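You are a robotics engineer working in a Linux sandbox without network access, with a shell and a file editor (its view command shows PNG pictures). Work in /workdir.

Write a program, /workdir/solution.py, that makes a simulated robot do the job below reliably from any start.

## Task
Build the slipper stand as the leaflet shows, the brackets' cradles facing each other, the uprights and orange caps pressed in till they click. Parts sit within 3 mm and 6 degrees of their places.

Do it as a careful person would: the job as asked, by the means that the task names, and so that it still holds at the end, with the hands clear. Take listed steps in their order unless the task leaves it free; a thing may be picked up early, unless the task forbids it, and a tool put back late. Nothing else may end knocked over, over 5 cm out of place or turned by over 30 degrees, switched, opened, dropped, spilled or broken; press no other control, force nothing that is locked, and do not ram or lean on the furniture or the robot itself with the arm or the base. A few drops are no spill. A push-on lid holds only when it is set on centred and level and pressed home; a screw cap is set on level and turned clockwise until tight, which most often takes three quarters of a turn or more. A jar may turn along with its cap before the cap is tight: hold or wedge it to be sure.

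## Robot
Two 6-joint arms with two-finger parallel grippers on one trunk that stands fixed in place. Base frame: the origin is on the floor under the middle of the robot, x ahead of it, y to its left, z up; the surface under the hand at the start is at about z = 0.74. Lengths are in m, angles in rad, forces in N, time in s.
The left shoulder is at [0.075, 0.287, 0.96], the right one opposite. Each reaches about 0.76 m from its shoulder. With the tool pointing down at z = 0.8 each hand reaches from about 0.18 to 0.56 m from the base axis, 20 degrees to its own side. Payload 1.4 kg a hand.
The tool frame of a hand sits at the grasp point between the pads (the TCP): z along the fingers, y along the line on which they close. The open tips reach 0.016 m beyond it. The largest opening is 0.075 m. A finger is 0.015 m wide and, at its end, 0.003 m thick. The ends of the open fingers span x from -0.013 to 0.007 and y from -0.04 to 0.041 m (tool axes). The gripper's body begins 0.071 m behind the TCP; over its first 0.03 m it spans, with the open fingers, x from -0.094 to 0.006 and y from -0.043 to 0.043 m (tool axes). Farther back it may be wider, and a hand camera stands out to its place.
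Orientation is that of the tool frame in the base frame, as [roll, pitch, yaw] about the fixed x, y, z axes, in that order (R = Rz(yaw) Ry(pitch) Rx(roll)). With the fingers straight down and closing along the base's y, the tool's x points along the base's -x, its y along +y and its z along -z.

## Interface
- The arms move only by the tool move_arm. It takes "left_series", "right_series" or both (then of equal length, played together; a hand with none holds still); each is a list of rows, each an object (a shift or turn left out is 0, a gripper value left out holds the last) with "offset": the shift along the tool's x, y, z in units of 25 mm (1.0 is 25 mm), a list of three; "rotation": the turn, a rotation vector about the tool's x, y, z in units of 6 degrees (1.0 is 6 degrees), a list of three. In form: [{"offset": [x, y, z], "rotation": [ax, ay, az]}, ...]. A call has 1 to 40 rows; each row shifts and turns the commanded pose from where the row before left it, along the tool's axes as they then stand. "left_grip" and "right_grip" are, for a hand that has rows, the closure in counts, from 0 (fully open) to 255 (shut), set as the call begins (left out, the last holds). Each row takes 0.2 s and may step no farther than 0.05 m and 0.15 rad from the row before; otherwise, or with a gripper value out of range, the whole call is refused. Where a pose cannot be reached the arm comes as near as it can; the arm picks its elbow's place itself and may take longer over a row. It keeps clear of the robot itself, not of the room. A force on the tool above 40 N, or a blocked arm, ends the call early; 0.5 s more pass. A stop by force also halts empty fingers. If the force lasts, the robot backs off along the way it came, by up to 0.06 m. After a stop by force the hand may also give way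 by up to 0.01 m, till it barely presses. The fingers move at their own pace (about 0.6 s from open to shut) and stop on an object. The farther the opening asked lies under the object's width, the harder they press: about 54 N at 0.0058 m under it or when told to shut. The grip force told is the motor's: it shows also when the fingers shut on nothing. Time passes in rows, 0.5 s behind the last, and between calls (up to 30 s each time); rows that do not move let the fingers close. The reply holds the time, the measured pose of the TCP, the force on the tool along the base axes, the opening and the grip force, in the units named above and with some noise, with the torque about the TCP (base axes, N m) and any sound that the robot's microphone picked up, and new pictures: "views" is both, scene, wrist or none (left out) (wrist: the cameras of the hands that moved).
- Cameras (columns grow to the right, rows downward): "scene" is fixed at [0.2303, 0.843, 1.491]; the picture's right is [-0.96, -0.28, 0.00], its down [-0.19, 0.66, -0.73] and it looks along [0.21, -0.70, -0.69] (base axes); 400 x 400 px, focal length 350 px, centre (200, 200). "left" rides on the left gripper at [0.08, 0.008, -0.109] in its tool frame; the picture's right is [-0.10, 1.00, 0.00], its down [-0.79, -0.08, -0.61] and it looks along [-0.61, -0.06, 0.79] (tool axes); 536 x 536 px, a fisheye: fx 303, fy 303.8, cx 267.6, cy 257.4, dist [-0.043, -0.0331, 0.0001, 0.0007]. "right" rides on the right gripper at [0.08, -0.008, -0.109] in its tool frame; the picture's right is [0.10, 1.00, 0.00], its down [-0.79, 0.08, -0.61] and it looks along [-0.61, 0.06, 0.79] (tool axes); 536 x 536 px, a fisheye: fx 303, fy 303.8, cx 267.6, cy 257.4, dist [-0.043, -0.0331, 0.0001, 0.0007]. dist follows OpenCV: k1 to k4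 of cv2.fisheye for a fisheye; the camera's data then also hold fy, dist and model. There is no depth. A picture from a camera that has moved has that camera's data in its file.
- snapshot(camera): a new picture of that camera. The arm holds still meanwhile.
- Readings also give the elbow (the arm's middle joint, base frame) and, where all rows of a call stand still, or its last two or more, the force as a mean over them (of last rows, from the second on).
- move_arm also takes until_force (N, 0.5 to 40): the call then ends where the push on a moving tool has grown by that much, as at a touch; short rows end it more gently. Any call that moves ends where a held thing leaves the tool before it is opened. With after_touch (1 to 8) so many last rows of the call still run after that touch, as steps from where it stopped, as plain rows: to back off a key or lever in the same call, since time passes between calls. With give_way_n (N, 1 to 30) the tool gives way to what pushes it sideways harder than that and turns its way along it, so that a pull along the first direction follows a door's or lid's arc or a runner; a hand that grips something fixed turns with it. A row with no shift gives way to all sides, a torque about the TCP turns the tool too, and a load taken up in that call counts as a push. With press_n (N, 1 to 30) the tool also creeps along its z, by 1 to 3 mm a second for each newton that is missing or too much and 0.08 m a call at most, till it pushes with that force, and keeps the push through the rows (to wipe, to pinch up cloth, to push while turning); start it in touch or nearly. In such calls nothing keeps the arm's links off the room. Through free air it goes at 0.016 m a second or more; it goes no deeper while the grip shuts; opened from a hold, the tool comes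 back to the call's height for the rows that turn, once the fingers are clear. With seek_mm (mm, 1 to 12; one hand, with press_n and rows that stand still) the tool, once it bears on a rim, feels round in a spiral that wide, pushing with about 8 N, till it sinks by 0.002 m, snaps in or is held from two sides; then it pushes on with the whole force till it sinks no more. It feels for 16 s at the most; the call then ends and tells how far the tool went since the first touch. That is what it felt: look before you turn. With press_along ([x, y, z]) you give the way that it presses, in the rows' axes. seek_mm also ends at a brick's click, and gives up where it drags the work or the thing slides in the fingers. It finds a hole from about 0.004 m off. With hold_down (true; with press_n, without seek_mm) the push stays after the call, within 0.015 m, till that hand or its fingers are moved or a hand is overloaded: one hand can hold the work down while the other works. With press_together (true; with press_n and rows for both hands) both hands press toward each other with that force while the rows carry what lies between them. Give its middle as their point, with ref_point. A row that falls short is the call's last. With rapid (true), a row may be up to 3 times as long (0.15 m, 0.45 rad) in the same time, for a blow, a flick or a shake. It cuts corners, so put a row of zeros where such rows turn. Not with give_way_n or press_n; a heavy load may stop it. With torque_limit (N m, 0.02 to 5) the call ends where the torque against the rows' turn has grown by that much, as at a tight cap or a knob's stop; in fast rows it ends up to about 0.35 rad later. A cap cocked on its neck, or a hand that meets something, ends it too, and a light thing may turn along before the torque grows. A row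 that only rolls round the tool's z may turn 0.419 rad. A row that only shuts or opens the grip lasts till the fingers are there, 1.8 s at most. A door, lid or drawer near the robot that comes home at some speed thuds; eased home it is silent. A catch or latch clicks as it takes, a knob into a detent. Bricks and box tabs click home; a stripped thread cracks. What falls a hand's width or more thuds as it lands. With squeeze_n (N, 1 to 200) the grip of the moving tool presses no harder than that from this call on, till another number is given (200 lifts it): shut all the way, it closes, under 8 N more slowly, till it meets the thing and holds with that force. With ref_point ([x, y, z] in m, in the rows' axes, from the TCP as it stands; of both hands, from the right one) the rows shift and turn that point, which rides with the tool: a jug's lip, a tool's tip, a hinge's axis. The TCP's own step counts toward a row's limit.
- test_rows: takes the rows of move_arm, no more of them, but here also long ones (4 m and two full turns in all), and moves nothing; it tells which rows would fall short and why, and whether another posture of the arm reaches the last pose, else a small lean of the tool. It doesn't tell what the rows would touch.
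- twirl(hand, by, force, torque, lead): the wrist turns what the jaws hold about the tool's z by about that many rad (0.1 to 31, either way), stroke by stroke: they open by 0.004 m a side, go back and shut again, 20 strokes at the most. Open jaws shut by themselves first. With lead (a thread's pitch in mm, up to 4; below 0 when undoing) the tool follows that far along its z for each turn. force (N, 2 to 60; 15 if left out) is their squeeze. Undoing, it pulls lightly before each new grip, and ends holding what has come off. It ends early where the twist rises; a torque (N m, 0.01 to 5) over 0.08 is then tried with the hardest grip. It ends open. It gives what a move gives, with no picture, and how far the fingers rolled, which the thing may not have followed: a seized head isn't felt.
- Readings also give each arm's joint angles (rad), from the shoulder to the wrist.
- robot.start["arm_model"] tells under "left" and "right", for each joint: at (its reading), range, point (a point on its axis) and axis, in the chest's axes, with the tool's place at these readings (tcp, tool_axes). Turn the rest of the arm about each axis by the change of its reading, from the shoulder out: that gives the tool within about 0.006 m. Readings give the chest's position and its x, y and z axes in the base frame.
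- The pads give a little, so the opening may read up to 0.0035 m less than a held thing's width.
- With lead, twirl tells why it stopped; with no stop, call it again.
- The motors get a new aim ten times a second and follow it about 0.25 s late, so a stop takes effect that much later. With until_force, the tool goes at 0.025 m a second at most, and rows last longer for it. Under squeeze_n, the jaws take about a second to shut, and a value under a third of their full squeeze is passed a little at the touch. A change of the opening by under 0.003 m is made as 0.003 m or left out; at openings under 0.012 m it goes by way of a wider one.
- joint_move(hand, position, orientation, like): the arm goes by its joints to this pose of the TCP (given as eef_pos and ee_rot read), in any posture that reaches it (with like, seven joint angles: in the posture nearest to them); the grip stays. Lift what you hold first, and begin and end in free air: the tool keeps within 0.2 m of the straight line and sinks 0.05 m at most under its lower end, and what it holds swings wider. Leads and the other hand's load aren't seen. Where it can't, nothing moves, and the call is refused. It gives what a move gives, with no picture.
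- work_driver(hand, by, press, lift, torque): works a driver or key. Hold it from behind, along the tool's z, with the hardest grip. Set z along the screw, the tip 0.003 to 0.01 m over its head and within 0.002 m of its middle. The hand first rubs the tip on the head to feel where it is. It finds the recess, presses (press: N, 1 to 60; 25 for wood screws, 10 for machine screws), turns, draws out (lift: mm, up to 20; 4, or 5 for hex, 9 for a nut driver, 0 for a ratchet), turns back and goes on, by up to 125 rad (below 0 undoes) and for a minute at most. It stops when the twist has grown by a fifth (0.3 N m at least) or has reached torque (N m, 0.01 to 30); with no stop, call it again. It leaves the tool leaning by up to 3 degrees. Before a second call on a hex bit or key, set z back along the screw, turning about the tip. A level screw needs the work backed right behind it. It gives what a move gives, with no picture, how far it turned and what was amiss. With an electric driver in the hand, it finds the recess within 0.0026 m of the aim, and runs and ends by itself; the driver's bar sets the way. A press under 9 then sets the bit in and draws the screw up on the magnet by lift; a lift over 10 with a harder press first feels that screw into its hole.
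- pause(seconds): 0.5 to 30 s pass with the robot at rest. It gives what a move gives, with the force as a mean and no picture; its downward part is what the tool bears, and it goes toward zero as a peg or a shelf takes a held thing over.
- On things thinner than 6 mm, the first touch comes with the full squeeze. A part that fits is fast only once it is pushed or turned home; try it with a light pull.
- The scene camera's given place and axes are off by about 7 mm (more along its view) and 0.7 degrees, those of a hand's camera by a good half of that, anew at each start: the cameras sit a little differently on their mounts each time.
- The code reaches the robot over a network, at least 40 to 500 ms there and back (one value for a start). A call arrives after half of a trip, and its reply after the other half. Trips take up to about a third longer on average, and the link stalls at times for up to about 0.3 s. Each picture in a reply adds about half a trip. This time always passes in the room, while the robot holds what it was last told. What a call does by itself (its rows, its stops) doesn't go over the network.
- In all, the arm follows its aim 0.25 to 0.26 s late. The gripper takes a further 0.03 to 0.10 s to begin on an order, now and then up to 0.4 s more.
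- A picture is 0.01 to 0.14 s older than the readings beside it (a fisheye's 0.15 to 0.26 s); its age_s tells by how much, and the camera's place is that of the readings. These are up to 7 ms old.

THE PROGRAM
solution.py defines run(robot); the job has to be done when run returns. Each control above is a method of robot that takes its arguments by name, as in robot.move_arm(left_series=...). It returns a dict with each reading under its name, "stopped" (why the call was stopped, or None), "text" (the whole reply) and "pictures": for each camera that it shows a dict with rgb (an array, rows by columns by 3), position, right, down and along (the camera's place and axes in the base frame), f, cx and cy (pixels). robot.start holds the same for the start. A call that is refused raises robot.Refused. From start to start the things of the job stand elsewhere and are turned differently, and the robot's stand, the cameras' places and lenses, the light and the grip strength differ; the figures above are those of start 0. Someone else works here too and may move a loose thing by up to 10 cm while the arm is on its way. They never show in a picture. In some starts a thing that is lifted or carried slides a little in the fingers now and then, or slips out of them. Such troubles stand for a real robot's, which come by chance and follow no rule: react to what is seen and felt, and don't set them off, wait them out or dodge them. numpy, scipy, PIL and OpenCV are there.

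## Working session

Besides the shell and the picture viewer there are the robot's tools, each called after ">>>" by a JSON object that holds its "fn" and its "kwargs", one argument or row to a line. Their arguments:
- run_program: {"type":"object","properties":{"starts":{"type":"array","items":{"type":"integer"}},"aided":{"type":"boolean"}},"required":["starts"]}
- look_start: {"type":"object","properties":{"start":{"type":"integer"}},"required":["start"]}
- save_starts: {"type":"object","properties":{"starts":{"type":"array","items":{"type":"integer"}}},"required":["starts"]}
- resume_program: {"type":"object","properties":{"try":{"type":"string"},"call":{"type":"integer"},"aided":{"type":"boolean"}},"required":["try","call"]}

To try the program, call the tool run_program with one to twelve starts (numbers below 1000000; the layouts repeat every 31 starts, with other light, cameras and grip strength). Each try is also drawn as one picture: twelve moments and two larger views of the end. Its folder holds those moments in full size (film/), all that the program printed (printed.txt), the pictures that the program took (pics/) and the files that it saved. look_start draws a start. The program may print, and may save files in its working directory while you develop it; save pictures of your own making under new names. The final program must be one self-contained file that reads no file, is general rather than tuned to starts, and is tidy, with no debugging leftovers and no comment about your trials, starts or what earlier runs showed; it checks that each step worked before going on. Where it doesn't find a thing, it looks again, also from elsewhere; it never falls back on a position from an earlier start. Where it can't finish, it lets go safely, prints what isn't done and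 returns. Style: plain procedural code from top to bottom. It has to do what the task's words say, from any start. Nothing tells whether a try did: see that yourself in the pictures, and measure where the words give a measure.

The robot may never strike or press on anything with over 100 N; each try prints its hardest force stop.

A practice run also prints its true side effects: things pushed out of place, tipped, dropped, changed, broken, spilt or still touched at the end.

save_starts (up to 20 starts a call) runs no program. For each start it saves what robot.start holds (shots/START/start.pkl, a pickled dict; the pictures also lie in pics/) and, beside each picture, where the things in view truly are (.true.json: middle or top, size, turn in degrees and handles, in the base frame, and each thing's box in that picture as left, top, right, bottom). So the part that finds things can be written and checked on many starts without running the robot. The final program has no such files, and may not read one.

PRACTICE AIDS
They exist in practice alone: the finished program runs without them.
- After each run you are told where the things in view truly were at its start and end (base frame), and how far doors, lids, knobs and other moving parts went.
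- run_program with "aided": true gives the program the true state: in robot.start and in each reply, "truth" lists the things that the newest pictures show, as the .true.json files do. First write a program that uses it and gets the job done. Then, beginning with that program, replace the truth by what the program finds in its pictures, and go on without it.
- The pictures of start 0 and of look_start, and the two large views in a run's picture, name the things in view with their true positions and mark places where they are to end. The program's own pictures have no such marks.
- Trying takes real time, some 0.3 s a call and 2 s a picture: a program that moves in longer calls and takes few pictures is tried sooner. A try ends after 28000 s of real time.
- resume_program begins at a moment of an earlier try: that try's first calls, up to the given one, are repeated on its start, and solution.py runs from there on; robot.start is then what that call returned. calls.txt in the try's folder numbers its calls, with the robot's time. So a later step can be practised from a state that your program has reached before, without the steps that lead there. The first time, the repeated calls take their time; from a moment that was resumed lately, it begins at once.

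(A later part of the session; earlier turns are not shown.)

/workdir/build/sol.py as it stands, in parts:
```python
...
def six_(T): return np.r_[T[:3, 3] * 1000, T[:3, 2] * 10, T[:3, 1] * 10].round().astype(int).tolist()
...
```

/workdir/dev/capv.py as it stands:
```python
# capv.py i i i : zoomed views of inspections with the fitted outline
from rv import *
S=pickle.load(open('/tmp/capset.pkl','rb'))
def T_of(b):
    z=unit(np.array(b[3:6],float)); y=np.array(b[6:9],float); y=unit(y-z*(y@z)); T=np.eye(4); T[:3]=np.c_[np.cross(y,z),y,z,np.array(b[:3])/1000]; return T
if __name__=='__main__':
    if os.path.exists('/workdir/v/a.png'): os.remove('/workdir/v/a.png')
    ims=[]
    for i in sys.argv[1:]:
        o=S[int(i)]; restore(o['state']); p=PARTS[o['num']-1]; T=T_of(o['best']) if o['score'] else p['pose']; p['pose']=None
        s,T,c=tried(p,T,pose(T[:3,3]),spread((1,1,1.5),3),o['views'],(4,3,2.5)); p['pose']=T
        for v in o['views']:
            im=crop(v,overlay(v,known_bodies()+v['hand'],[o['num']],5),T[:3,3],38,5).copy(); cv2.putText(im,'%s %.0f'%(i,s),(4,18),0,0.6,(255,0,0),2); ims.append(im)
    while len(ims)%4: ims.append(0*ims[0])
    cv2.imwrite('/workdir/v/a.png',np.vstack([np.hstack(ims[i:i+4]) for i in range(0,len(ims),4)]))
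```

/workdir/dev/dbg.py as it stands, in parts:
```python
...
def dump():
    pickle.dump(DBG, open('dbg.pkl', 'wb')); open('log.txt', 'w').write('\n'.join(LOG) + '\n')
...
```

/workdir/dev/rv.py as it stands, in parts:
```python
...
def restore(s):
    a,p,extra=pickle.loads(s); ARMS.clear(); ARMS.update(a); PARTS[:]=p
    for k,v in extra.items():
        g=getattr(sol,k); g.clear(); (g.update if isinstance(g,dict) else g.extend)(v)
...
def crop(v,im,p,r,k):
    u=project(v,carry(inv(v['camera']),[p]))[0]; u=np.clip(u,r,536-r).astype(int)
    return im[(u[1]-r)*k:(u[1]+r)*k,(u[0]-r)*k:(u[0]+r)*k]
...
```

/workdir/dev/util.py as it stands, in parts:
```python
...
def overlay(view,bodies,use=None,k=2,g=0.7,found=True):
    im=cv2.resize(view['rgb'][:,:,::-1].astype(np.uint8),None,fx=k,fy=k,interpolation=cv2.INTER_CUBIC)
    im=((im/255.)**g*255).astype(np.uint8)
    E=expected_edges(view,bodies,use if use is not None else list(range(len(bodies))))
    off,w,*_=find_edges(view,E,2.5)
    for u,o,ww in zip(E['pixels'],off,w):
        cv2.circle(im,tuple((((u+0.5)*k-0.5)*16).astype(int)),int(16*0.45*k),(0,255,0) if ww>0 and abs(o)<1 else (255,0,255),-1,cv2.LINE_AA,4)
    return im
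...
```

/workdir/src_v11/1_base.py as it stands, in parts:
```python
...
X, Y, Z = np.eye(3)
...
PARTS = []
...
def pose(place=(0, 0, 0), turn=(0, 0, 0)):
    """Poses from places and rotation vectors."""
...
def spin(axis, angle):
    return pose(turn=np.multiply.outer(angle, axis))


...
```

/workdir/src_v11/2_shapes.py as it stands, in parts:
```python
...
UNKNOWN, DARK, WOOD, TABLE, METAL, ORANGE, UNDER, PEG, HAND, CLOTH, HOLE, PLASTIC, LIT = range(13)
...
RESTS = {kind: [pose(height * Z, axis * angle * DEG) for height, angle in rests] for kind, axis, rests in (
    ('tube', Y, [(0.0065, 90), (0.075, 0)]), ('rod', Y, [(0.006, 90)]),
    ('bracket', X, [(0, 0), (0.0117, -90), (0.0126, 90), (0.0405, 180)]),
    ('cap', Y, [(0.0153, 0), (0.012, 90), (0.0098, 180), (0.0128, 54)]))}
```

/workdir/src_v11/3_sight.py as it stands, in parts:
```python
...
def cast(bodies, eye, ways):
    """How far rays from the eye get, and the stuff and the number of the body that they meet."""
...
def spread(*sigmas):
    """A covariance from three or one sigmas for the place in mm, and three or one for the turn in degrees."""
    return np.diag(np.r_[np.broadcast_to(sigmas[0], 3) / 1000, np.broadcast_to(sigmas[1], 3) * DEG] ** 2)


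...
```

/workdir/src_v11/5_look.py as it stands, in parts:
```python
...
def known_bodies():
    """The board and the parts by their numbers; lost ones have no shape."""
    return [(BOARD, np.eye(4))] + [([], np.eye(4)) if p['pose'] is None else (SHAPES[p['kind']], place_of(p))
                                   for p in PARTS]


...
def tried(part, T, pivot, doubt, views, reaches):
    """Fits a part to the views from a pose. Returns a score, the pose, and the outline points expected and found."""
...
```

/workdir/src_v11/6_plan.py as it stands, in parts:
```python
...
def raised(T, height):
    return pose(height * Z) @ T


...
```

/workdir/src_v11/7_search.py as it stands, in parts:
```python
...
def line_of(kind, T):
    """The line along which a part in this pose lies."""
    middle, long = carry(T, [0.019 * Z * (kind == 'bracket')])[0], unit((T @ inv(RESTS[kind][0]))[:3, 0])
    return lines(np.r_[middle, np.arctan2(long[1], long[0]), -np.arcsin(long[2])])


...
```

>>> {"fn": "run_program", "kwargs": {
  "starts": [1020,1027,1023,1024,1025,1026,1028,1029,1030,1031,1045,1053]
}}

```text
start 1020: the program ran to its end; ended at 1371 s after 712 calls; force stops 0; side effects: none; picture: runs/025_start1020/film.png
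truly, at the start (base frame, m): side bracket middle [0.555, -0.206, 0.772], turned -90.0 degrees; side bracket middle [0.555, -0.264, 0.772], turned 90.0 degrees; shelf rod middle [0.52, 0.231, 0.768], turned 0.0 degrees; shelf rod middle [0.52, 0.286, 0.768], turned 0.0 degrees; shelf rod middle [0.52, 0.341, 0.768], turned 0.0 degrees; shelf rod middle [0.52, 0.396, 0.768], turned 0.0 degrees; upright tube middle [0.555, -0.335, 0.827], turned -90.0 degrees; upright tube middle [0.555, -0.395, 0.827], turned -90.0 degrees; upright tube middle [0.635, -0.335, 0.827], turned -90.0 degrees; upright tube middle [0.635, -0.395, 0.827], turned -90.0 degrees; corner cap middle [0.395, -0.215, 0.768], turned -90.0 degrees; corner cap middle [0.467, -0.418, 0.764], turned 23.0 degrees; corner cap middle [0.52, -0.421, 0.764], turned 84.0 degrees; corner cap middle [0.509, -0.307, 0.764], turned -29.0 degrees; slipper stand bottom middle [0.55, 0.01, 0.775], turned -90.0 degrees; slipper stand board middle [0.52, 0.01, 0.755], turned -90.0 degrees
truly, at the end (base frame, m): side bracket middle [0.548, 0.158, 0.928], turned -89.0 degrees; side bracket middle [0.552, -0.14, 0.928], turned 90.0 degrees; shelf rod middle [0.529, 0.009, 0.929], turned -89.0 degrees; shelf rod middle [0.613, 0.01, 0.929], turned -89.0 degrees; shelf rod middle [0.571, 0.01, 0.929], turned -89.0 degrees; shelf rod middle [0.487, 0.008, 0.929], turned -89.0 degrees; upright tube middle [0.643, 0.16, 0.853], turned -19.0 degrees; upright tube middle [0.453, 0.158, 0.853], turned -30.0 degrees; upright tube middle [0.646, -0.14, 0.853], turned -68.0 degrees; upright tube middle [0.456, -0.142, 0.853], turned -65.0 degrees; corner cap middle [0.457, -0.142, 0.95], turned -118.0 degrees; corner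 cap middle [0.453, 0.158, 0.95], turned 76.0 degrees; corner cap middle [0.643, 0.16, 0.95], turned 146.0 degrees; corner cap middle [0.647, -0.14, 0.95], turned -7.0 degrees
The stand is built.

start 1027: the program ran to its end; ended at 1315 s after 686 calls; force stops 0; side effects: none; picture: runs/025_start1027/film.png
truly, at the start (base frame, m): side bracket middle [0.555, -0.256, 0.772], turned -90.0 degrees; side bracket middle [0.555, -0.314, 0.772], turned 90.0 degrees; shelf rod middle [0.52, 0.181, 0.768], turned 0.0 degrees; shelf rod middle [0.52, 0.236, 0.768], turned 0.0 degrees; shelf rod middle [0.52, 0.291, 0.768], turned 0.0 degrees; shelf rod middle [0.52, 0.346, 0.768], turned 0.0 degrees; upright tube middle [0.555, -0.385, 0.827], turned -90.0 degrees; upright tube middle [0.555, -0.445, 0.827], turned -90.0 degrees; upright tube middle [0.635, -0.385, 0.827], turned -90.0 degrees; upright tube middle [0.635, -0.445, 0.827], turned -90.0 degrees; corner cap middle [0.45, -0.358, 0.764], turned 178.0 degrees; corner cap middle [0.495, -0.432, 0.764], turned 139.0 degrees; corner cap middle [0.409, -0.348, 0.764], turned 91.0 degrees; corner cap middle [0.438, -0.458, 0.764], turned 28.0 degrees; slipper stand bottom middle [0.55, -0.04, 0.775], turned -90.0 degrees; slipper stand board middle [0.52, -0.04, 0.755], turned -90.0 degrees
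truly, at the end (base frame, m): side bracket middle [0.551, 0.111, 0.928], turned -91.0 degrees; side bracket middle [0.548, -0.189, 0.928], turned 89.0 degrees; shelf rod middle [0.487, -0.037, 0.929], turned -91.0 degrees; shelf rod middle [0.571, -0.038, 0.929], turned -91.0 degrees; shelf rod middle [0.613, -0.039, 0.929], turned -91.0 degrees; shelf rod middle [0.529, -0.038, 0.929], turned -91.0 degrees; upright tube middle [0.646, 0.11, 0.853], turned -45.0 degrees; upright tube middle [0.456, 0.112, 0.853], turned -52.0 degrees; upright tube middle [0.643, -0.19, 0.853], turned -70.0 degrees; upright tube middle [0.453, -0.188, 0.853], turned -71.0 degrees; corner cap middle [0.646, 0.11, 0.95], turned -102.0 degrees; corner cap middle [0.643, -0.19, 0.95], turned 169.0 degrees; corner cap middle [0.453, -0.188, 0.95], turned 45.0 degrees; corner cap middle [0.456, 0.112, 0.95], turned 93.0 degrees
The stand is built.

start 1023: the program ran to its end; ended at 1328 s after 734 calls; force stops 0; side effects: none; picture: runs/025_start1023/film.png
truly, at the start (base frame, m): side bracket middle [0.618, -0.089, 0.752], turned 5.0 degrees; side bracket middle [0.455, -0.114, 0.772], turned 90.0 degrees; shelf rod middle [0.42, 0.381, 0.768], turned 0.0 degrees; shelf rod middle [0.42, 0.436, 0.768], turned 0.0 degrees; shelf rod middle [0.42, 0.491, 0.768], turned 0.0 degrees; shelf rod middle [0.42, 0.546, 0.768], turned 0.0 degrees; upright tube middle [0.455, -0.185, 0.827], turned -90.0 degrees; upright tube middle [0.455, -0.245, 0.827], turned -90.0 degrees; upright tube middle [0.535, -0.185, 0.827], turned -90.0 degrees; upright tube middle [0.535, -0.245, 0.827], turned -90.0 degrees; corner cap middle [0.396, -0.195, 0.764], turned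 113.0 degrees; corner cap middle [0.343, -0.085, 0.764], turned 58.0 degrees; corner cap middle [0.336, -0.179, 0.764], turned 24.0 degrees; corner cap middle [0.277, -0.136, 0.764], turned -152.0 degrees; slipper stand bottom middle [0.45, 0.16, 0.775], turned -90.0 degrees; slipper stand board middle [0.42, 0.16, 0.755], turned -90.0 degrees
truly, at the end (base frame, m): side bracket middle [0.447, 0.311, 0.928], turned -90.0 degrees; side bracket middle [0.446, 0.013, 0.928], turned 90.0 degrees; shelf rod middle [0.383, 0.163, 0.929], turned -90.0 degrees; shelf rod middle [0.509, 0.162, 0.929], turned -90.0 degrees; shelf rod middle [0.468, 0.163, 0.929], turned -90.0 degrees; shelf rod middle [0.426, 0.163, 0.929], turned -90.0 degrees; upright tube middle [0.542, 0.311, 0.853], turned -34.0 degrees; upright tube middle [0.352, 0.312, 0.853], turned -25.0 degrees; upright tube middle [0.35, 0.012, 0.853], turned -45.0 degrees; upright tube middle [0.54, 0.011, 0.853], turned -70.0 degrees; corner cap middle [0.541, 0.011, 0.95], turned 35.0 degrees; corner cap middle [0.542, 0.311, 0.95], turned 80.0 degrees; corner cap middle [0.351, 0.012, 0.95], turned -20.0 degrees; slipper stand bottom middle [0.446, 0.162, 0.775], turned -90.0 degrees; slipper stand board middle [0.42, 0.16, 0.755], turned -90.0 degrees
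The stand is built.

start 1024: the program ran to its end; ended at 1067 s after 605 calls; force stops 0; side effects: none; picture: runs/025_start1024/film.png
truly, at the start (base frame, m): side bracket middle [0.455, -0.156, 0.772], turned -90.0 degrees; side bracket middle [0.455, -0.214, 0.772], turned 90.0 degrees; shelf rod middle [0.42, 0.281, 0.768], turned 0.0 degrees; shelf rod middle [0.42, 0.336, 0.768], turned 0.0 degrees; shelf rod middle [0.42, 0.391, 0.768], turned 0.0 degrees; shelf rod middle [0.42, 0.446, 0.768], turned 0.0 degrees; upright tube middle [0.455, -0.285, 0.827], turned -90.0 degrees; upright tube middle [0.455, -0.345, 0.827], turned -90.0 degrees; upright tube middle [0.535, -0.285, 0.827], turned -90.0 degrees; upright tube middle [0.535, -0.345, 0.827], turned -90.0 degrees; corner cap middle [0.317, -0.186, 0.764], turned 38.0 degrees; corner cap middle [0.404, -0.314, 0.764], turned -165.0 degrees; corner cap middle [0.332, -0.363, 0.764], turned 177.0 degrees; corner cap middle [0.316, -0.293, 0.764], turned 69.0 degrees; blue football shirt middle [0.616, 0.6, 0.782], its own corners (two of the hem, then the upper outer ends) [[0.552, 0.607, 0.746], [0.631, 0.624, 0.745], [0.644, 0.526, 0.77], [0.561, 0.651, 0.745]], the middle of its top edge [0.709, 0.54, 0.746], 15% lying open; slipper stand bottom middle [0.45, 0.06, 0.775], turned -90.0 degrees
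truly, at the end (base frame, m): side bracket middle [0.443, 0.206, 0.928], turned -91.0 degrees; side bracket middle [0.439, -0.092, 0.928], turned 89.0 degrees; shelf rod middle [0.378, 0.059, 0.929], turned -91.0 degrees; shelf rod middle [0.503, 0.057, 0.929], turned -91.0 degrees; shelf rod middle [0.462, 0.058, 0.929], turned -91.0 degrees; shelf rod middle [0.42, 0.058, 0.929], turned -91.0 degrees; upright tube middle [0.538, 0.205, 0.853], turned -67.0 degrees; upright tube middle [0.533, -0.095, 0.853], turned -52.0 degrees; upright tube middle [0.343, -0.092, 0.853], turned -75.0 degrees; corner cap middle [0.538, 0.206, 0.95], turned 75.0 degrees; corner cap middle [0.348, 0.209, 0.95], turned -135.0 degrees; corner cap middle [0.534, -0.094, 0.95], turned -96.0 degrees; corner cap middle [0.344, -0.092, 0.95], turned 139.0 degrees
The stand is built.

start 1025: the program ran to its end; ended at 1219 s after 622 calls; force stops 0; side effects: none; picture: runs/025_start1025/film.png
truly, at the start (base frame, m): side bracket middle [0.238, -0.239, 0.768], turned 8.0 degrees; side bracket middle [0.455, -0.164, 0.772], turned 90.0 degrees; shelf rod middle [0.42, 0.331, 0.768], turned 0.0 degrees; shelf rod middle [0.42, 0.386, 0.768], turned 0.0 degrees; shelf rod middle [0.42, 0.441, 0.768], turned 0.0 degrees; shelf rod middle [0.42, 0.496, 0.768], turned 0.0 degrees; upright tube middle [0.455, -0.235, 0.827], turned -90.0 degrees; upright tube middle [0.455, -0.295, 0.827], turned -90.0 degrees; upright tube middle [0.535, -0.235, 0.827], turned -90.0 degrees; upright tube middle [0.535, -0.295, 0.827], turned -90.0 degrees; corner cap middle [0.343, -0.121, 0.764], turned -32.0 degrees; corner cap middle [0.383, -0.208, 0.764], turned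 -115.0 degrees; corner cap middle [0.398, -0.285, 0.764], turned 45.0 degrees; corner cap middle [0.328, -0.262, 0.764], turned 35.0 degrees; slipper stand bottom middle [0.45, 0.11, 0.775], turned -90.0 degrees; slipper stand board middle [0.42, 0.11, 0.755], turned -90.0 degrees
truly, at the end (base frame, m): side bracket middle [0.461, 0.263, 0.928], turned -92.0 degrees; side bracket middle [0.45, -0.036, 0.928], turned 88.0 degrees; shelf rod middle [0.392, 0.116, 0.929], turned -92.0 degrees; shelf rod middle [0.518, 0.112, 0.929], turned -92.0 degrees; shelf rod middle [0.477, 0.113, 0.929], turned -92.0 degrees; shelf rod middle [0.435, 0.115, 0.929], turned -92.0 degrees; upright tube middle [0.365, 0.266, 0.853], turned -27.0 degrees; upright tube middle [0.354, -0.033, 0.853], turned -40.0 degrees; upright tube middle [0.544, -0.04, 0.853], turned -74.0 degrees; corner cap middle [0.556, 0.26, 0.95], turned 2.0 degrees; corner cap middle [0.366, 0.267, 0.95], turned -61.0 degrees; corner cap middle [0.545, -0.04, 0.95], turned 100.0 degrees; corner cap middle [0.355, -0.033, 0.95], turned 28.0 degrees; slipper stand bottom middle [0.455, 0.113, 0.775], turned -92.0 degrees
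The stand is built.

start 1026: the program ran to its end; ended at 1031 s after 555 calls; force stops 0; side effects: none; picture: runs/025_start1026/film.png
truly, at the start (base frame, m): side bracket middle [0.505, -0.106, 0.772], turned -90.0 degrees; side bracket middle [0.586, -0.165, 0.77], turned 92.0 degrees; shelf rod middle [0.47, 0.331, 0.768], turned 0.0 degrees; shelf rod middle [0.47, 0.386, 0.768], turned 0.0 degrees; shelf rod middle [0.47, 0.441, 0.768], turned 0.0 degrees; shelf rod middle [0.47, 0.496, 0.768], turned 0.0 degrees; upright tube middle [0.505, -0.235, 0.827], turned -90.0 degrees; upright tube middle [0.505, -0.295, 0.827], turned -90.0 degrees; upright tube middle [0.585, -0.235, 0.827], turned -90.0 degrees; upright tube middle [0.585, -0.295, 0.827], turned -90.0 degrees; corner cap middle [0.452, -0.205, 0.764], turned 76.0 degrees; corner cap middle [0.402, -0.147, 0.764], turned 57.0 degrees; corner cap middle [0.444, -0.31, 0.764], turned 150.0 degrees; corner cap middle [0.354, -0.319, 0.764], turned 76.0 degrees; slipper stand bottom middle [0.5, 0.11, 0.775], turned -90.0 degrees; slipper stand board middle [0.47, 0.11, 0.755], turned -90.0 degrees
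truly, at the end (base frame, m): side bracket middle [0.501, 0.262, 0.928], turned -90.0 degrees; side bracket middle [0.501, -0.037, 0.928], turned 90.0 degrees; shelf rod middle [0.438, 0.113, 0.929], turned -90.0 degrees; shelf rod middle [0.564, 0.113, 0.929], turned -90.0 degrees; shelf rod middle [0.521, 0.113, 0.929], turned -90.0 degrees; shelf rod middle [0.48, 0.113, 0.929], turned -90.0 degrees; upright tube middle [0.596, 0.261, 0.853], turned -45.0 degrees; upright tube middle [0.405, -0.038, 0.853], turned -66.0 degrees; upright tube middle [0.595, -0.039, 0.853], turned -71.0 degrees; corner cap middle [0.406, 0.263, 0.95], turned 130.0 degrees; corner cap middle [0.596, 0.262, 0.95], turned 102.0 degrees; corner cap middle [0.596, -0.038, 0.95], turned 159.0 degrees; corner cap middle [0.406, -0.037, 0.95], turned 162.0 degrees
The stand is built.

start 1028: the program ran to its end; ended at 1371 s after 759 calls; force stops 0; side effects: none; picture: runs/025_start1028/film.png
truly, at the start (base frame, m): side bracket middle [0.555, -0.205, 0.772], turned -90.0 degrees; side bracket middle [0.555, -0.264, 0.772], turned 90.0 degrees; shelf rod middle [0.52, 0.231, 0.768], turned 0.0 degrees; shelf rod middle [0.52, 0.286, 0.768], turned 0.0 degrees; shelf rod middle [0.52, 0.341, 0.768], turned 0.0 degrees; shelf rod middle [0.52, 0.396, 0.768], turned 0.0 degrees; upright tube middle [0.555, -0.335, 0.827], turned -90.0 degrees; upright tube middle [0.555, -0.395, 0.827], turned -90.0 degrees; upright tube middle [0.635, -0.335, 0.827], turned -90.0 degrees; upright tube middle [0.635, -0.395, 0.827], turned -90.0 degrees; corner cap middle [0.517, -0.409, 0.764], turned -64.0 degrees; corner cap middle [0.474, -0.406, 0.764], turned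 105.0 degrees; corner cap middle [0.416, -0.416, 0.764], turned 90.0 degrees; corner cap middle [0.493, -0.316, 0.764], turned -8.0 degrees
truly, at the end (base frame, m): side bracket middle [0.547, 0.162, 0.928], turned -89.0 degrees; side bracket middle [0.551, -0.136, 0.928], turned 91.0 degrees; shelf rod middle [0.486, 0.012, 0.929], turned -89.0 degrees; shelf rod middle [0.612, 0.014, 0.929], turned -89.0 degrees; shelf rod middle [0.57, 0.014, 0.929], turned -89.0 degrees; shelf rod middle [0.528, 0.013, 0.929], turned -89.0 degrees; upright tube middle [0.642, 0.164, 0.853], turned -15.0 degrees; upright tube middle [0.452, 0.162, 0.853], turned -29.0 degrees; upright tube middle [0.646, -0.136, 0.853], turned -68.0 degrees; upright tube middle [0.456, -0.138, 0.853], turned -48.0 degrees; corner cap middle [0.646, -0.136, 0.95], turned -49.0 degrees; corner cap middle [0.642, 0.164, 0.95], turned -144.0 degrees; corner cap middle [0.456, -0.138, 0.95], turned 137.0 degrees; corner cap middle [0.452, 0.162, 0.95], turned 31.0 degrees
The stand is built.

start 1029: the program ran to its end; ended at 1073 s after 599 calls; force stops 0; side effects: none; picture: runs/025_start1029/film.png
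truly, at the start (base frame, m): side bracket middle [0.455, -0.156, 0.772], turned -90.0 degrees; side bracket middle [0.422, -0.369, 0.769], turned -1.0 degrees; shelf rod middle [0.42, 0.281, 0.768], turned 0.0 degrees; shelf rod middle [0.42, 0.336, 0.768], turned 0.0 degrees; shelf rod middle [0.42, 0.391, 0.768], turned 0.0 degrees; shelf rod middle [0.42, 0.446, 0.768], turned 0.0 degrees; upright tube middle [0.455, -0.285, 0.827], turned -90.0 degrees; upright tube middle [0.455, -0.345, 0.827], turned -90.0 degrees; upright tube middle [0.535, -0.285, 0.827], turned -90.0 degrees; upright tube middle [0.535, -0.345, 0.827], turned -90.0 degrees; corner cap middle [0.37, -0.299, 0.764], turned -3.0 degrees; corner cap middle [0.37, -0.2, 0.764], turned 77.0 degrees; corner cap middle [0.296, -0.264, 0.764], turned 40.0 degrees; corner cap middle [0.533, -0.233, 0.764], turned 87.0 degrees; stiff brush middle [0.171, -0.898, 0.802], turned 79.0 degrees; blue football shirt middle [0.616, 0.6, 0.782], its own corners (two of the hem, then the upper outer ends) [[0.552, 0.607, 0.746], [0.631, 0.624, 0.745], [0.644, 0.526, 0.77], [0.561, 0.651, 0.745]], the middle of its top edge [0.709, 0.54, 0.746], 15% lying open
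truly, at the end (base frame, m): side bracket middle [0.445, 0.208, 0.928], turned -89.0 degrees; side bracket middle [0.453, -0.091, 0.928], turned 91.0 degrees; shelf rod middle [0.386, 0.058, 0.929], turned -89.0 degrees; shelf rod middle [0.512, 0.061, 0.929], turned -89.0 degrees; shelf rod middle [0.47, 0.06, 0.929], turned -89.0 degrees; shelf rod middle [0.428, 0.059, 0.929], turned -89.0 degrees; upright tube middle [0.35, 0.206, 0.853], turned -18.0 degrees; upright tube middle [0.547, -0.089, 0.853], turned -68.0 degrees; upright tube middle [0.357, -0.094, 0.853], turned -52.0 degrees; corner cap middle [0.358, -0.093, 0.95], turned 20.0 degrees; corner cap middle [0.54, 0.211, 0.95], turned 125.0 degrees; corner cap middle [0.35, 0.207, 0.95], turned 110.0 degrees; corner cap middle [0.548, -0.089, 0.95], turned 115.0 degrees
The stand is built.

start 1030: the program ran to its end; ended at 1482 s after 805 calls; force stops 0; side effects: none; picture: runs/025_start1030/film.png
truly, at the start (base frame, m): side bracket middle [0.455, -0.206, 0.772], turned -90.0 degrees; side bracket middle [0.521, -0.273, 0.77], turned -93.0 degrees; shelf rod middle [0.42, 0.231, 0.768], turned 0.0 degrees; shelf rod middle [0.42, 0.286, 0.768], turned 0.0 degrees; shelf rod middle [0.42, 0.341, 0.768], turned 0.0 degrees; shelf rod middle [0.42, 0.396, 0.768], turned 0.0 degrees; upright tube middle [0.455, -0.335, 0.827], turned -90.0 degrees; upright tube middle [0.455, -0.395, 0.827], turned -90.0 degrees; upright tube middle [0.535, -0.335, 0.827], turned -90.0 degrees; upright tube middle [0.535, -0.395, 0.827], turned -90.0 degrees; corner cap middle [0.298, -0.301, 0.764], turned 91.0 degrees; corner cap middle [0.411, -0.341, 0.764], turned -3.0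 degrees; corner cap middle [0.34, -0.295, 0.764], turned -132.0 degrees; corner cap middle [0.359, -0.412, 0.764], turned -95.0 degrees; slipper stand bottom middle [0.45, 0.01, 0.775], turned -90.0 degrees; slipper stand board middle [0.42, 0.01, 0.755], turned -90.0 degrees
truly, at the end (base frame, m): side bracket middle [0.453, 0.159, 0.928], turned -90.0 degrees; side bracket middle [0.453, -0.139, 0.928], turned 90.0 degrees; shelf rod middle [0.39, 0.011, 0.929], turned -90.0 degrees; shelf rod middle [0.516, 0.011, 0.929], turned -90.0 degrees; shelf rod middle [0.474, 0.011, 0.929], turned -90.0 degrees; shelf rod middle [0.432, 0.011, 0.929], turned -90.0 degrees; upright tube middle [0.548, 0.16, 0.853], turned -25.0 degrees; upright tube middle [0.548, -0.14, 0.853], turned -73.0 degrees; upright tube middle [0.358, 0.16, 0.853], turned -19.0 degrees; upright tube middle [0.358, -0.14, 0.853], turned 108.0 degrees; corner cap middle [0.548, 0.16, 0.95], turned 140.0 degrees; corner cap middle [0.358, 0.16, 0.95], turned 47.0 degrees; corner cap middle [0.548, -0.14, 0.95], turned -55.0 degrees; corner cap middle [0.358, -0.139, 0.959], turned 62.0 degrees
Not sure: one cap is in its place, but may not have clicked.

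start 1031: the program ran to its end; ended at 1144 s after 569 calls; force stops 0; side effects: none; picture: runs/025_start1031/film.png
truly, at the start (base frame, m): side bracket middle [0.405, -0.106, 0.772], turned -90.0 degrees; side bracket middle [0.405, -0.164, 0.772], turned 90.0 degrees; shelf rod middle [0.37, 0.331, 0.768], turned 0.0 degrees; shelf rod middle [0.37, 0.386, 0.768], turned 0.0 degrees; shelf rod middle [0.37, 0.441, 0.768], turned 0.0 degrees; shelf rod middle [0.37, 0.496, 0.768], turned 0.0 degrees; upright tube middle [0.405, -0.235, 0.827], turned -90.0 degrees; upright tube middle [0.405, -0.295, 0.827], turned -90.0 degrees; upright tube middle [0.485, -0.235, 0.827], turned -90.0 degrees; upright tube middle [0.485, -0.295, 0.827], turned -90.0 degrees; corner cap middle [0.31, -0.224, 0.764], turned -127.0 degrees; corner cap middle [0.357, -0.223, 0.764], turned -47.0 degrees; corner cap middle [0.326, -0.309, 0.764], turned 1.0 degrees; corner cap middle [0.26, -0.264, 0.764], turned -15.0 degrees; slipper stand bottom middle [0.4, 0.11, 0.775], turned -90.0 degrees; slipper stand board middle [0.37, 0.11, 0.755], turned -90.0 degrees
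truly, at the end (base frame, m): side bracket middle [0.396, 0.26, 0.928], turned -89.0 degrees; side bracket middle [0.401, -0.039, 0.928], turned 91.0 degrees; shelf rod middle [0.335, 0.11, 0.929], turned -89.0 degrees; shelf rod middle [0.419, 0.112, 0.929], turned -89.0 degrees; shelf rod middle [0.378, 0.111, 0.929], turned -89.0 degrees; shelf rod middle [0.462, 0.112, 0.929], turned -89.0 degrees; upright tube middle [0.301, 0.259, 0.853], turned -12.0 degrees; upright tube middle [0.305, -0.041, 0.853], turned 108.0 degrees; upright tube middle [0.495, -0.038, 0.853], turned -65.0 degrees; corner cap middle [0.491, 0.262, 0.95], turned -70.0 degrees; corner cap middle [0.301, 0.259, 0.95], turned 25.0 degrees; corner cap middle [0.496, -0.038, 0.95], turned 86.0 degrees; corner cap middle [0.306, -0.041, 0.95], turned -134.0 degrees; slipper stand bottom middle [0.398, 0.111, 0.775], turned -89.0 degrees; slipper stand board middle [0.37, 0.11, 0.755], turned -90.0 degrees
The stand is built.

start 1045: the program ran to its end; ended at 1376 s after 758 calls; force stops 0; side effects: none; picture: runs/025_start1045/film.png
truly, at the start (base frame, m): side bracket middle [0.555, -0.206, 0.772], turned -90.0 degrees; side bracket middle [0.555, -0.264, 0.772], turned 90.0 degrees; shelf rod middle [0.52, 0.231, 0.768], turned 0.0 degrees; shelf rod middle [0.52, 0.286, 0.768], turned 0.0 degrees; shelf rod middle [0.52, 0.341, 0.768], turned 0.0 degrees; shelf rod middle [0.52, 0.396, 0.768], turned 0.0 degrees; upright tube middle [0.555, -0.335, 0.827], turned -90.0 degrees; upright tube middle [0.555, -0.395, 0.827], turned -90.0 degrees; upright tube middle [0.635, -0.335, 0.827], turned -90.0 degrees; upright tube middle [0.635, -0.395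, 0.827], turned -90.0 degrees; corner cap middle [0.419, -0.235, 0.764], turned 115.0 degrees; corner cap middle [0.469, -0.399, 0.764], turned 102.0 degrees; corner cap middle [0.475, -0.332, 0.764], turned -5.0 degrees; corner cap middle [0.373, -0.384, 0.764], turned -124.0 degrees; slipper stand bottom middle [0.55, 0.01, 0.775], turned -90.0 degrees; slipper stand board middle [0.52, 0.01, 0.755], turned -90.0 degrees
truly, at the end (base frame, m): side bracket middle [0.551, 0.162, 0.928], turned -90.0 degrees; side bracket middle [0.549, -0.137, 0.928], turned 90.0 degrees; shelf rod middle [0.487, 0.013, 0.929], turned -90.0 degrees; shelf rod middle [0.613, 0.012, 0.929], turned -90.0 degrees; shelf rod middle [0.571, 0.012, 0.929], turned -90.0 degrees; shelf rod middle [0.529, 0.012, 0.929], turned -90.0 degrees; upright tube middle [0.646, 0.161, 0.853], turned -23.0 degrees; upright tube middle [0.456, 0.163, 0.853], turned -33.0 degrees; upright tube middle [0.644, -0.139, 0.853], turned -69.0 degrees; upright tube middle [0.454, -0.137, 0.853], turned -50.0 degrees; corner cap middle [0.646, 0.161, 0.95], turned 133.0 degrees; corner cap middle [0.456, 0.163, 0.95], turned 147.0 degrees; corner cap middle [0.644, -0.139, 0.95], turned 12.0 degrees; corner cap middle [0.454, -0.137, 0.95], turned 52.0 degrees
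The stand is built.

start 1053: the program ran to its end; ended at 1170 s after 623 calls; force stops 0; side effects: none; picture: runs/025_start1053/film.png
truly, at the start (base frame, m): side bracket middle [0.505, -0.256, 0.772], turned -90.0 degrees; side bracket middle [0.58, -0.313, 0.77], turned 85.0 degrees; shelf rod middle [0.47, 0.181, 0.768], turned 0.0 degrees; shelf rod middle [0.47, 0.236, 0.768], turned 0.0 degrees; shelf rod middle [0.47, 0.291, 0.768], turned 0.0 degrees; shelf rod middle [0.47, 0.346, 0.768], turned 0.0 degrees; upright tube middle [0.505, -0.385, 0.827], turned -90.0 degrees; upright tube middle [0.505, -0.445, 0.827], turned -90.0 degrees; upright tube middle [0.585, -0.385, 0.827], turned -90.0 degrees; upright tube middle [0.585, -0.445, 0.827], turned -90.0 degrees; corner cap middle [0.358, -0.422, 0.764], turned 47.0 degrees; corner cap middle [0.345, -0.325, 0.768], turned -90.0 degrees; corner cap middle [0.417, -0.335, 0.764], turned 60.0 degrees; corner cap middle [0.44, -0.387, 0.764], turned -112.0 degrees; slipper stand bottom middle [0.5, -0.04, 0.775], turned -90.0 degrees; slipper stand board middle [0.47, -0.04, 0.755], turned -90.0 degrees
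truly, at the end (base frame, m): side bracket middle [0.501, 0.109, 0.928], turned -91.0 degrees; side bracket middle [0.497, -0.19, 0.928], turned 89.0 degrees; shelf rod middle [0.436, -0.039, 0.929], turned -91.0 degrees; shelf rod middle [0.52, -0.04, 0.929], turned -91.0 degrees; shelf rod middle [0.562, -0.041, 0.929], turned -91.0 degrees; shelf rod middle [0.478, -0.039, 0.929], turned -91.0 degrees; upright tube middle [0.596, 0.108, 0.853], turned -42.0 degrees; upright tube middle [0.406, 0.111, 0.853], turned -33.0 degrees; upright tube middle [0.591, -0.192, 0.853], turned -70.0 degrees; upright tube middle [0.401, -0.189, 0.853], turned -54.0 degrees; corner cap middle [0.402, -0.189, 0.95], turned -104.0 degrees; corner cap middle [0.596, 0.109, 0.95], turned -44.0 degrees; corner cap middle [0.592, -0.192, 0.95], turned 64.0 degrees; corner cap middle [0.406, 0.112, 0.95], turned -51.0 degrees
The stand is built.
```

```bash
cd /workdir/dev && grep -E "PLAN cap|INSPECT cap|MOVED cap|PRESS_HOME|SURVEY cap|LOST|PUT" ../runs/025_start1030/log.txt | tail -32 | cut -c1-210; grep -E "MOVED cap|SURVEY cap" ../runs/025_start1023/log.txt | cut -c1-200
```

```text
[493 926s] INSPECT cap14 [([-122, -311, 16, 0, 0, 10, 0, 10, 0], 23.4), ([-122, -311, 16, 0, 0, -10, 0, 10, 0], 17.1), ([-122, -311, 16, -1, -8, 6, 10, -1, 0], 3.8)] 
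[493 926s] PLAN cap14 left cost 12.3 grasp [ -3   7  10  77 110 -36] to [126 150 201   0   0  50] final cpu 0
[536 995s] PUT True
[539 999s] MOVED cap14 clicked fresh
[539 999s] PLAN cap12 right cost 10.2 grasp [ -6  -1  11 -12 140   4] to [-64 149 201   0   0  50] final cpu 0
[544 1021s] INSPECT cap12 [([-9, -351, 16, 0, 0, 10, 0, 10, 0], 26.3), ([-9, -351, 16, 0, 0, -10, 0, 10, 0], 17.6), ([-9, -351, 16, 5, -6, 6, 8, 6, 0], -0.7)] 
[544 1021s] PLAN cap12 right cost 10.2 grasp [ -6  -1  11 -12 140   4] to [-64 149 201   0   0  50] final cpu 0
[576 1075s] PUT True
[579 1079s] MOVED cap12 clicked fresh
[579 1079s] PLAN cap15 right cost 9.2 grasp [ -4   3  12  52 142 -14] to [ 127 -149  201    0    0   50] final cpu 0
[583 1096s] INSPECT cap15 [([-61, -423, 16, 0, 0, -10, 0, 10, 0], 26.7), ([-61, -423, 16, 0, 0, 10, 0, 10, 0], 25.7), ([-61, -423, 16, -8, -2, 6, 2, -10, 0], 8.1)] 
[583 1096s] PLAN cap13 right cost 9.6 grasp [ -3   4  12  64 138 -17] to [ 127 -149  201    0    0   60] final cpu 0
[587 1111s] INSPECT cap13 [([-80, -305, 16, 0, 0, 10, 0, 10, 0], 26.9), ([-80, -305, 16, 0, 0, -10, 0, 10, 0], 20.6), ([-80, -306, 15, 0, 8, 6, -10, 0, 0], 8.1)] 
[587 1111s] PLAN cap13 right cost 9.6 grasp [ -3   4  12  64 138 -17] to [ 128 -149  201    0    0   60] final cpu 0
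[611 1152s] PUT True
[614 1156s] MOVED cap13 clicked fresh
[614 1156s] PLAN cap15 right cost 21.8 grasp [  7  -4  -9 -13 -49 -28] to [ -68 -382   12  -80  -48  -45]  cpu 5
[638 1209s] PUT True
[642 1214s] MOVED cap15  fresh
[642 1214s] PLAN cap15 right cost 11.5 grasp [   7   -4    9  -31 -117  -18] to [ -62 -150  201    0    0  170] final cpu 0
[673 1266s] PUT True
[676 1270s] MOVED cap15  fresh
[701 1302s] PRESS_HOME None
[705 1315s] INSPECT cap15 [([-64, -150, 204, 0, 0, 10, 0, 10, 0], 11.7)] 
[725 1341s] PRESS_HOME None
[729 1354s] INSPECT cap15 [([-63, -150, 205, 0, 0, 10, 0, 10, 0], 17.7)] 
[749 1378s] PRESS_HOME None
[753 1391s] INSPECT cap15 [([-63, -150, 205, 0, 0, 10, 0, 10, 0], 16.1)] 
[774 1416s] PRESS_HOME None
[778 1426s] INSPECT cap15 [([-63, -149, 204, 0, 0, 10, 0, 10, 0], 16.1)] 
[798 1452s] PRESS_HOME None
[803 1473s] SURVEY cap True cap12 0/0 cap13 20/20 cap14 0/0 cap15 9/18 rod6 56/56 rod7 86/86 rod8 92/93 rod9 96/101 cap12 18/18 cap13 0/0 cap14 16/16 cap15 0/0 rod6 94/94 rod7 81/81 rod8 91/92 rod9 100/102
[524 895s] MOVED cap15 clicked fresh
[567 972s] MOVED cap12 clicked fresh
[599 1061s] MOVED cap13  
[640 1122s] MOVED cap13  fresh
[692 1233s] MOVED cap14  
[728 1304s] MOVED cap14 clicked fresh
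[732 1319s] SURVEY cap True cap12 25/25 cap13 10/10 cap14 11/12 cap15 14/15 rod6 137/138 rod7 91/91 rod8 33/33 rod9 88/90 cap12 0/0 cap13 14/14 cap14 13/13 cap15 0/0 rod6 46/46 rod7 78/79 rod8 78/82 r
```

View /workdir/runs/025_start1030/film.png

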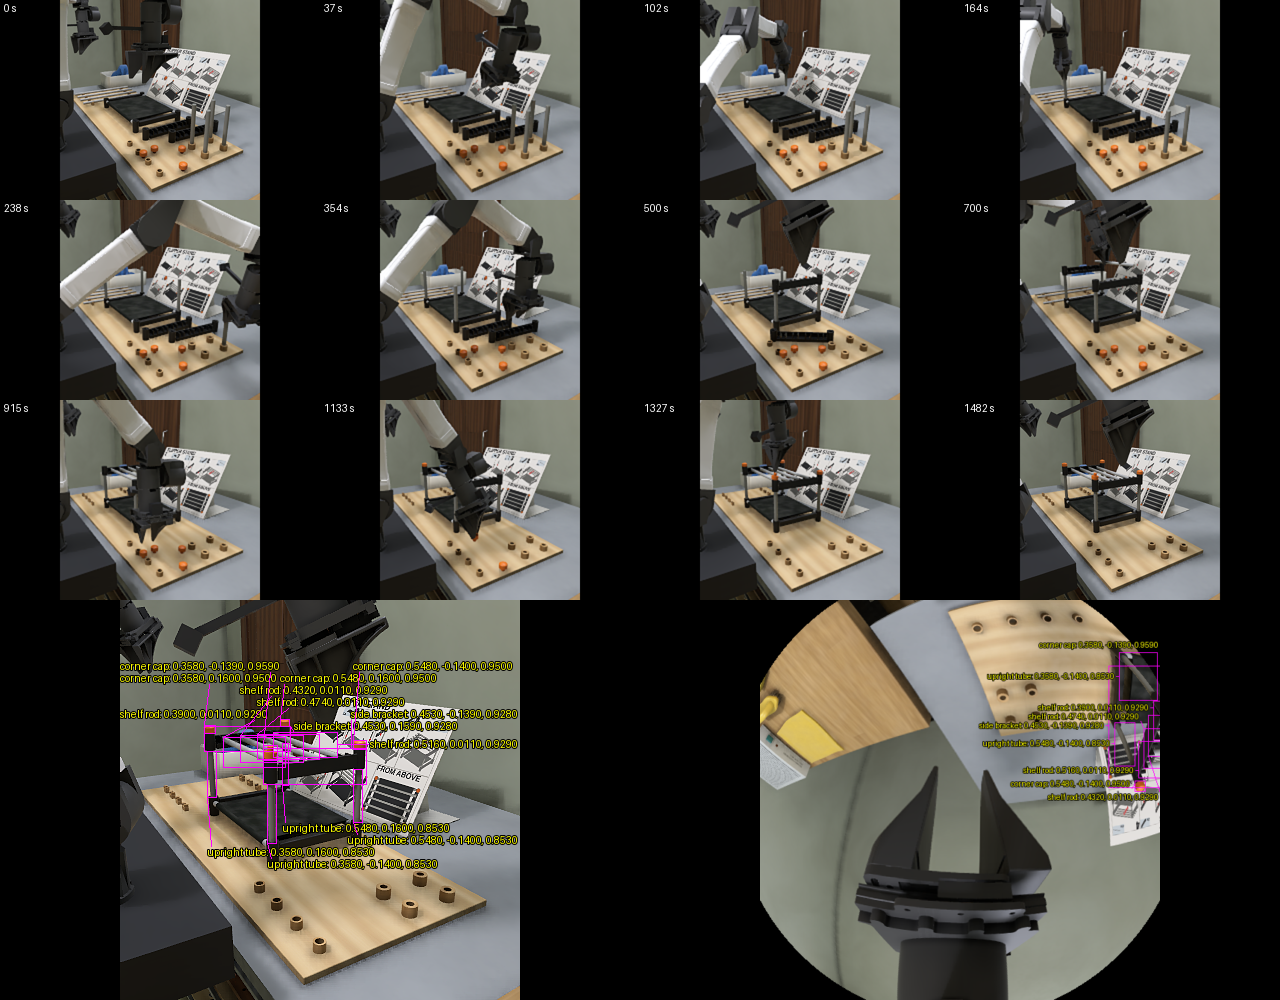

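```bash
cd /workdir/dev && python capset.py 024 025 | tail -n +75 | awk '{print}' | grep -v "0, 0, 10\] [12][0-9]\.[0-9] None" ; cat > capid3.py <<'E'
# all hypotheses of each inspection with their counts
from capv import *
import multiprocessing as mp
def one(i):
    o=S[i]; restore(o['state']); p=PARTS[o['num']-1]; T0=p['pose']; p['pose']=None
    if o['score']: T0=T_of(o['best'])
    line=line_of('cap',T0); pivot=pose(line[:3,3]); rows=[]
    depth,stuff,_=cast(known_bodies(),line[:3,3]+0.01*Z,-Z[None]); ground=pose(line[:3,3]+(0.01-depth[0])*Z)
    H=[(k,ground@spin(Z,yaw)@rest,spread((3,3,1.5),(0.5,0.5,15*rest[0,2]+0.01))) for k,rest in enumerate(RESTS['cap']) for yaw in np.arange(8 if rest[0,2]>0.1 else 1)*np.pi/4]
    if stuff[0]==HOLE: H+=[(4,ground@pose(0.0085*Z) if ground[2,3]<0.1 else ground@pose(0.006*Z),spread((3,3,2),0.5))]
    for k,T,doubt in H:
        s,T1,c=tried(p,T,pivot,doubt,o['views'],(16,11,7,4)); s,T1,c=tried(p,T1,pivot,doubt,o['views'],(4,3,2.5))
        rows.append((k,(T1-T)[2,3]*1000,c[0],c[1],*T1[:3,2]))
    return np.array(rows)
with mp.Pool(2) as P: R=P.map(one,range(len(S)))
pickle.dump(R,open('/tmp/hyp.pkl','wb'))
for i,(o,r) in enumerate(zip(S,R)):
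    s=r[:,3]-0.55*r[:,2]; best={int(k):r[r[:,0]==k][s[r[:,0]==k].argmax()] for k in set(r[:,0])}
    top=sorted(best.values(),key=lambda x:-(x[3]-0.55*x[2]))[:2]
    if top[1][3]-0.55*top[1][2]>0.6*(top[0][3]-0.55*top[0][2])>0: print(i,o['run'][9:],'%s'%o['best'][2:6],' | '.join('k%d dz%.1f %d/%d'%(x[0],x[1],x[3],x[2]) for x in top))
E
OMP_NUM_THREADS=1 python capid3.py
```

```text
76 start1020 15 [645, 647] [-64, -152, 201, 0, 0, 10] 0.0 None
77 start1020 15 [653, 656] [-64, -152, 201, 0, 0, 10] 0.0 None
78 start1020 15 [664, 666] [113, -347, 10, -7, -8, 0] 6.1 None
79 start1020 15 [668, 670] [-64, -152, 201, 0, 0, 10] 0.0 None
83 start1023 13 [571, 573] [-77, -245, 10, 0, 0, -10] 26.5 None
84 start1023 13 [601, 603] [-72, -382, 12, 0, 10, 0] 24.4 None
85 start1023 14 [661, 665] [-143, -296, 10, 0, 0, -10] 38.8 None
86 start1023 14 [694, 696] [-70, -382, 12, 0, 10, 0] 19.8 None
103 start1027 14 [613, 615] [-126, -318, 13, 9, 5, 0] 25.6 None
104 start1027 14 [617, 619] [-127, -317, 13, 9, 5, 0] 15.4 None
111 start1029 15 [430, 432] [-50, -260, 16, 0, 0, 10] 31.0 None
117 start1030 15 [581, 583] [-61, -423, 16, 0, 0, -10] 26.7 None
126 start1031 14 [501, 505] [-109, -372, 13, 3, 9, 0] 30.2 None
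131 start1045 14 [687, 689] [-147, -395, 10, 0, 0, -10] 35.6 None
135 start1053 15 [579, 581] [-114, -381, 12, -8, 6, 0] 17.6 None
10 1 [13, 0, 0, 10] k0 dz-1.6 54/60 | k2 dz4.0 62/80
12 13 [16, 0, 0, 10] k0 dz0.6 61/61 | k2 dz6.1 65/75
17 13 [16, 0, 0, 10] k0 dz0.5 61/62 | k2 dz6.3 72/89
18 13 [10, 0, 0, -10] k2 dz0.3 83/84 | k0 dz-5.2 59/65
21 13 [10, 0, 0, -10] k2 dz-0.3 83/89 | k0 dz-6.0 56/60
35 28 [10, 0, 0, -10] k2 dz0.6 76/80 | k0 dz-4.6 54/57
41 28 [10, 0, 0, -10] k2 dz0.6 92/97 | k0 dz-5.2 61/64
42 28 [10, 0, 0, -10] k2 dz0.6 80/86 | k0 dz-4.6 56/59
48 28 [20, 0, 0, 10] k4 dz1.1 52/58 | k2 dz0.3 57/72
68 8 [15, 0, 0, 10] k0 dz-0.3 56/56 | k2 dz5.2 64/76
72 8 [10, 0, 0, -10] k2 dz-0.0 89/91 | k0 dz-5.4 54/54
74 1020 [16, 0, 0, 10] k0 dz0.6 61/63 | k2 dz6.3 64/81
75 1020 [15, 0, 0, 10] k0 dz0.1 62/62 | k2 dz6.0 70/84
80 1020 [20, 0, 0, 10] k4 dz0.1 58/61 | k0 dz-5.5 54/61
82 1023 [15, 0, 0, 10] k0 dz-0.0 60/60 | k2 dz5.7 66/82
88 1024 [15, 0, 0, 10] k0 dz0.2 63/63 | k2 dz6.0 66/79
89 1024 [16, 0, 0, 10] k0 dz0.4 61/63 | k2 dz6.2 68/86
90 1024 [15, 0, 0, 10] k0 dz-0.3 60/61 | k2 dz5.7 69/84
91 1025 [15, 0, 0, 10] k0 dz-0.2 62/62 | k2 dz5.4 67/74
92 1025 [16, 0, 0, 10] k0 dz0.6 62/64 | k2 dz6.3 64/79
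93 1025 [14, 0, 0, 10] k0 dz-1.4 63/66 | k2 dz4.3 66/82
95 1026 [16, 0, 0, 10] k0 dz0.5 63/65 | k2 dz6.0 62/80
96 1026 [15, 0, 0, 10] k0 dz0.2 61/62 | k2 dz6.0 73/91
97 1026 [16, 0, 0, 10] k0 dz0.4 62/63 | k2 dz6.2 64/82
98 1026 [15, 0, 0, 10] k0 dz-0.1 57/59 | k2 dz5.9 70/83
99 1027 [16, 0, 0, 10] k0 dz0.5 62/65 | k2 dz6.4 72/89
100 1027 [16, 0, 0, 10] k0 dz0.3 58/59 | k2 dz6.1 67/84
105 1028 [14, 0, 0, 10] k0 dz-1.3 60/61 | k2 dz4.2 70/84
106 1028 [15, 0, 0, 10] k0 dz0.1 63/64 | k2 dz5.9 61/79
107 1028 [15, 0, 0, 10] k0 dz0.1 64/64 | k2 dz6.0 65/85
108 1028 [202, 0, 0, 10] k0 dz-9.2 48/53 | k4 dz-0.1 46/54
109 1028 [202, 0, 0, 10] k0 dz-9.3 55/60 | k4 dz-0.1 53/58
110 1028 [14, 0, 0, 10] k0 dz-1.3 63/65 | k2 dz4.2 73/86
113 1029 [16, 0, 0, 10] k0 dz0.4 65/65 | k2 dz6.2 76/96
115 1030 [16, 0, 0, 10] k0 dz0.4 57/61 | k2 dz6.4 63/83
116 1030 [16, 0, 0, 10] k0 dz0.2 61/63 | k2 dz6.2 67/89
117 1030 [16, 0, 0, -10] k2 dz6.3 78/92 | k0 dz0.3 62/66
118 1030 [16, 0, 0, 10] k0 dz0.4 61/62 | k2 dz6.3 67/87
119 1030 [204, 0, 0, 10] k2 dz-1.1 64/86 | k4 dz2.1 43/55
120 1030 [205, 0, 0, 10] k2 dz-1.0 67/78 | k4 dz2.4 48/55
121 1030 [205, 0, 0, 10] k2 dz-0.9 67/76 | k4 dz2.3 51/57
122 1030 [204, 0, 0, 10] k4 dz1.9 49/58 | k2 dz-1.5 60/81
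123 1031 [16, 0, 0, 10] k0 dz0.5 59/60 | k2 dz6.4 65/82
124 1031 [16, 0, 0, 10] k0 dz0.5 59/60 | k2 dz6.4 63/80
125 1031 [15, 0, 0, 10] k0 dz-0.9 53/56 | k2 dz4.7 60/75
128 1045 [16, 0, 0, 10] k0 dz0.5 60/62 | k2 dz6.3 64/86
129 1045 [16, 0, 0, 10] k0 dz0.2 59/63 | k2 dz5.4 58/75
130 1045 [202, 0, 0, 10] k4 dz-0.2 50/54 | k0 dz-8.9 52/59
131 1045 [10, 0, 0, -10] k2 dz-0.1 84/88 | k0 dz-5.0 53/57
132 1053 [19, 0, 0, 10] k4 dz-0.2 54/56 | k2 dz-0.9 55/71
133 1053 [16, 0, 0, 10] k0 dz0.2 60/61 | k2 dz5.8 64/76
```

```bash
cd /workdir/dev && python - <<'E'
from capv import *
if os.path.exists('/workdir/v/a.png'): os.remove('/workdir/v/a.png')
ims=[]
for i in (119,120,121,122,117,130):
    o=S[i]; restore(o['state']); p=PARTS[o['num']-1]; p['pose']=None; T=T_of(o['best']); T=pose(T[:3,3])@spin(Y,np.pi)
    if i==130: T=raised(T,0.003)
    pv=pose(T[:3,3]); d=spread((3,3,1.5),(8,8,0.01) if i!=117 else 0.5)
    s,T,c=tried(p,T,pv,d,o['views'],(16,11,7,4)); s,T,c=tried(p,T,pv,d,o['views'],(4,3,2.5)); p['pose']=T
    print(i,round(s,1),c,six_(T)[:6],np.degrees(np.arccos(T[2,2])).round())
    for v in o['views']:
        im=crop(v,overlay(v,known_bodies()+v['hand'],[o['num']],5),T[:3,3],38,5).copy(); cv2.putText(im,'%s %.0f'%(i,s),(4,18),0,0.6,(255,0,0),2); ims.append(im)
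cv2.imwrite('/workdir/v/a.png',np.vstack([np.hstack(ims[i:i+4]) for i in range(0,len(ims),4)]))
E
```

```text
119 38.7 (np.float64(91.5), np.float64(89.0)) [-64, -150, 205, -1, 0, -10] 173.0
120 36.2 (np.float64(90.5), np.float64(86.0)) [-63, -150, 205, -1, 1, -10] 175.0
121 36.9 (np.float64(82.0), np.float64(82.0)) [-63, -150, 205, -1, 0, -10] 174.0
122 38.6 (np.float64(97.0), np.float64(92.0)) [-63, -149, 205, -1, 1, -10] 174.0
117 27.0 (np.float64(94.5), np.float64(79.0)) [-61, -423, 16, 0, 0, -10] 180.0
130 4.7 (np.float64(86.0), np.float64(52.0)) [124, -149, 204, 0, 0, -10] 178.0
```

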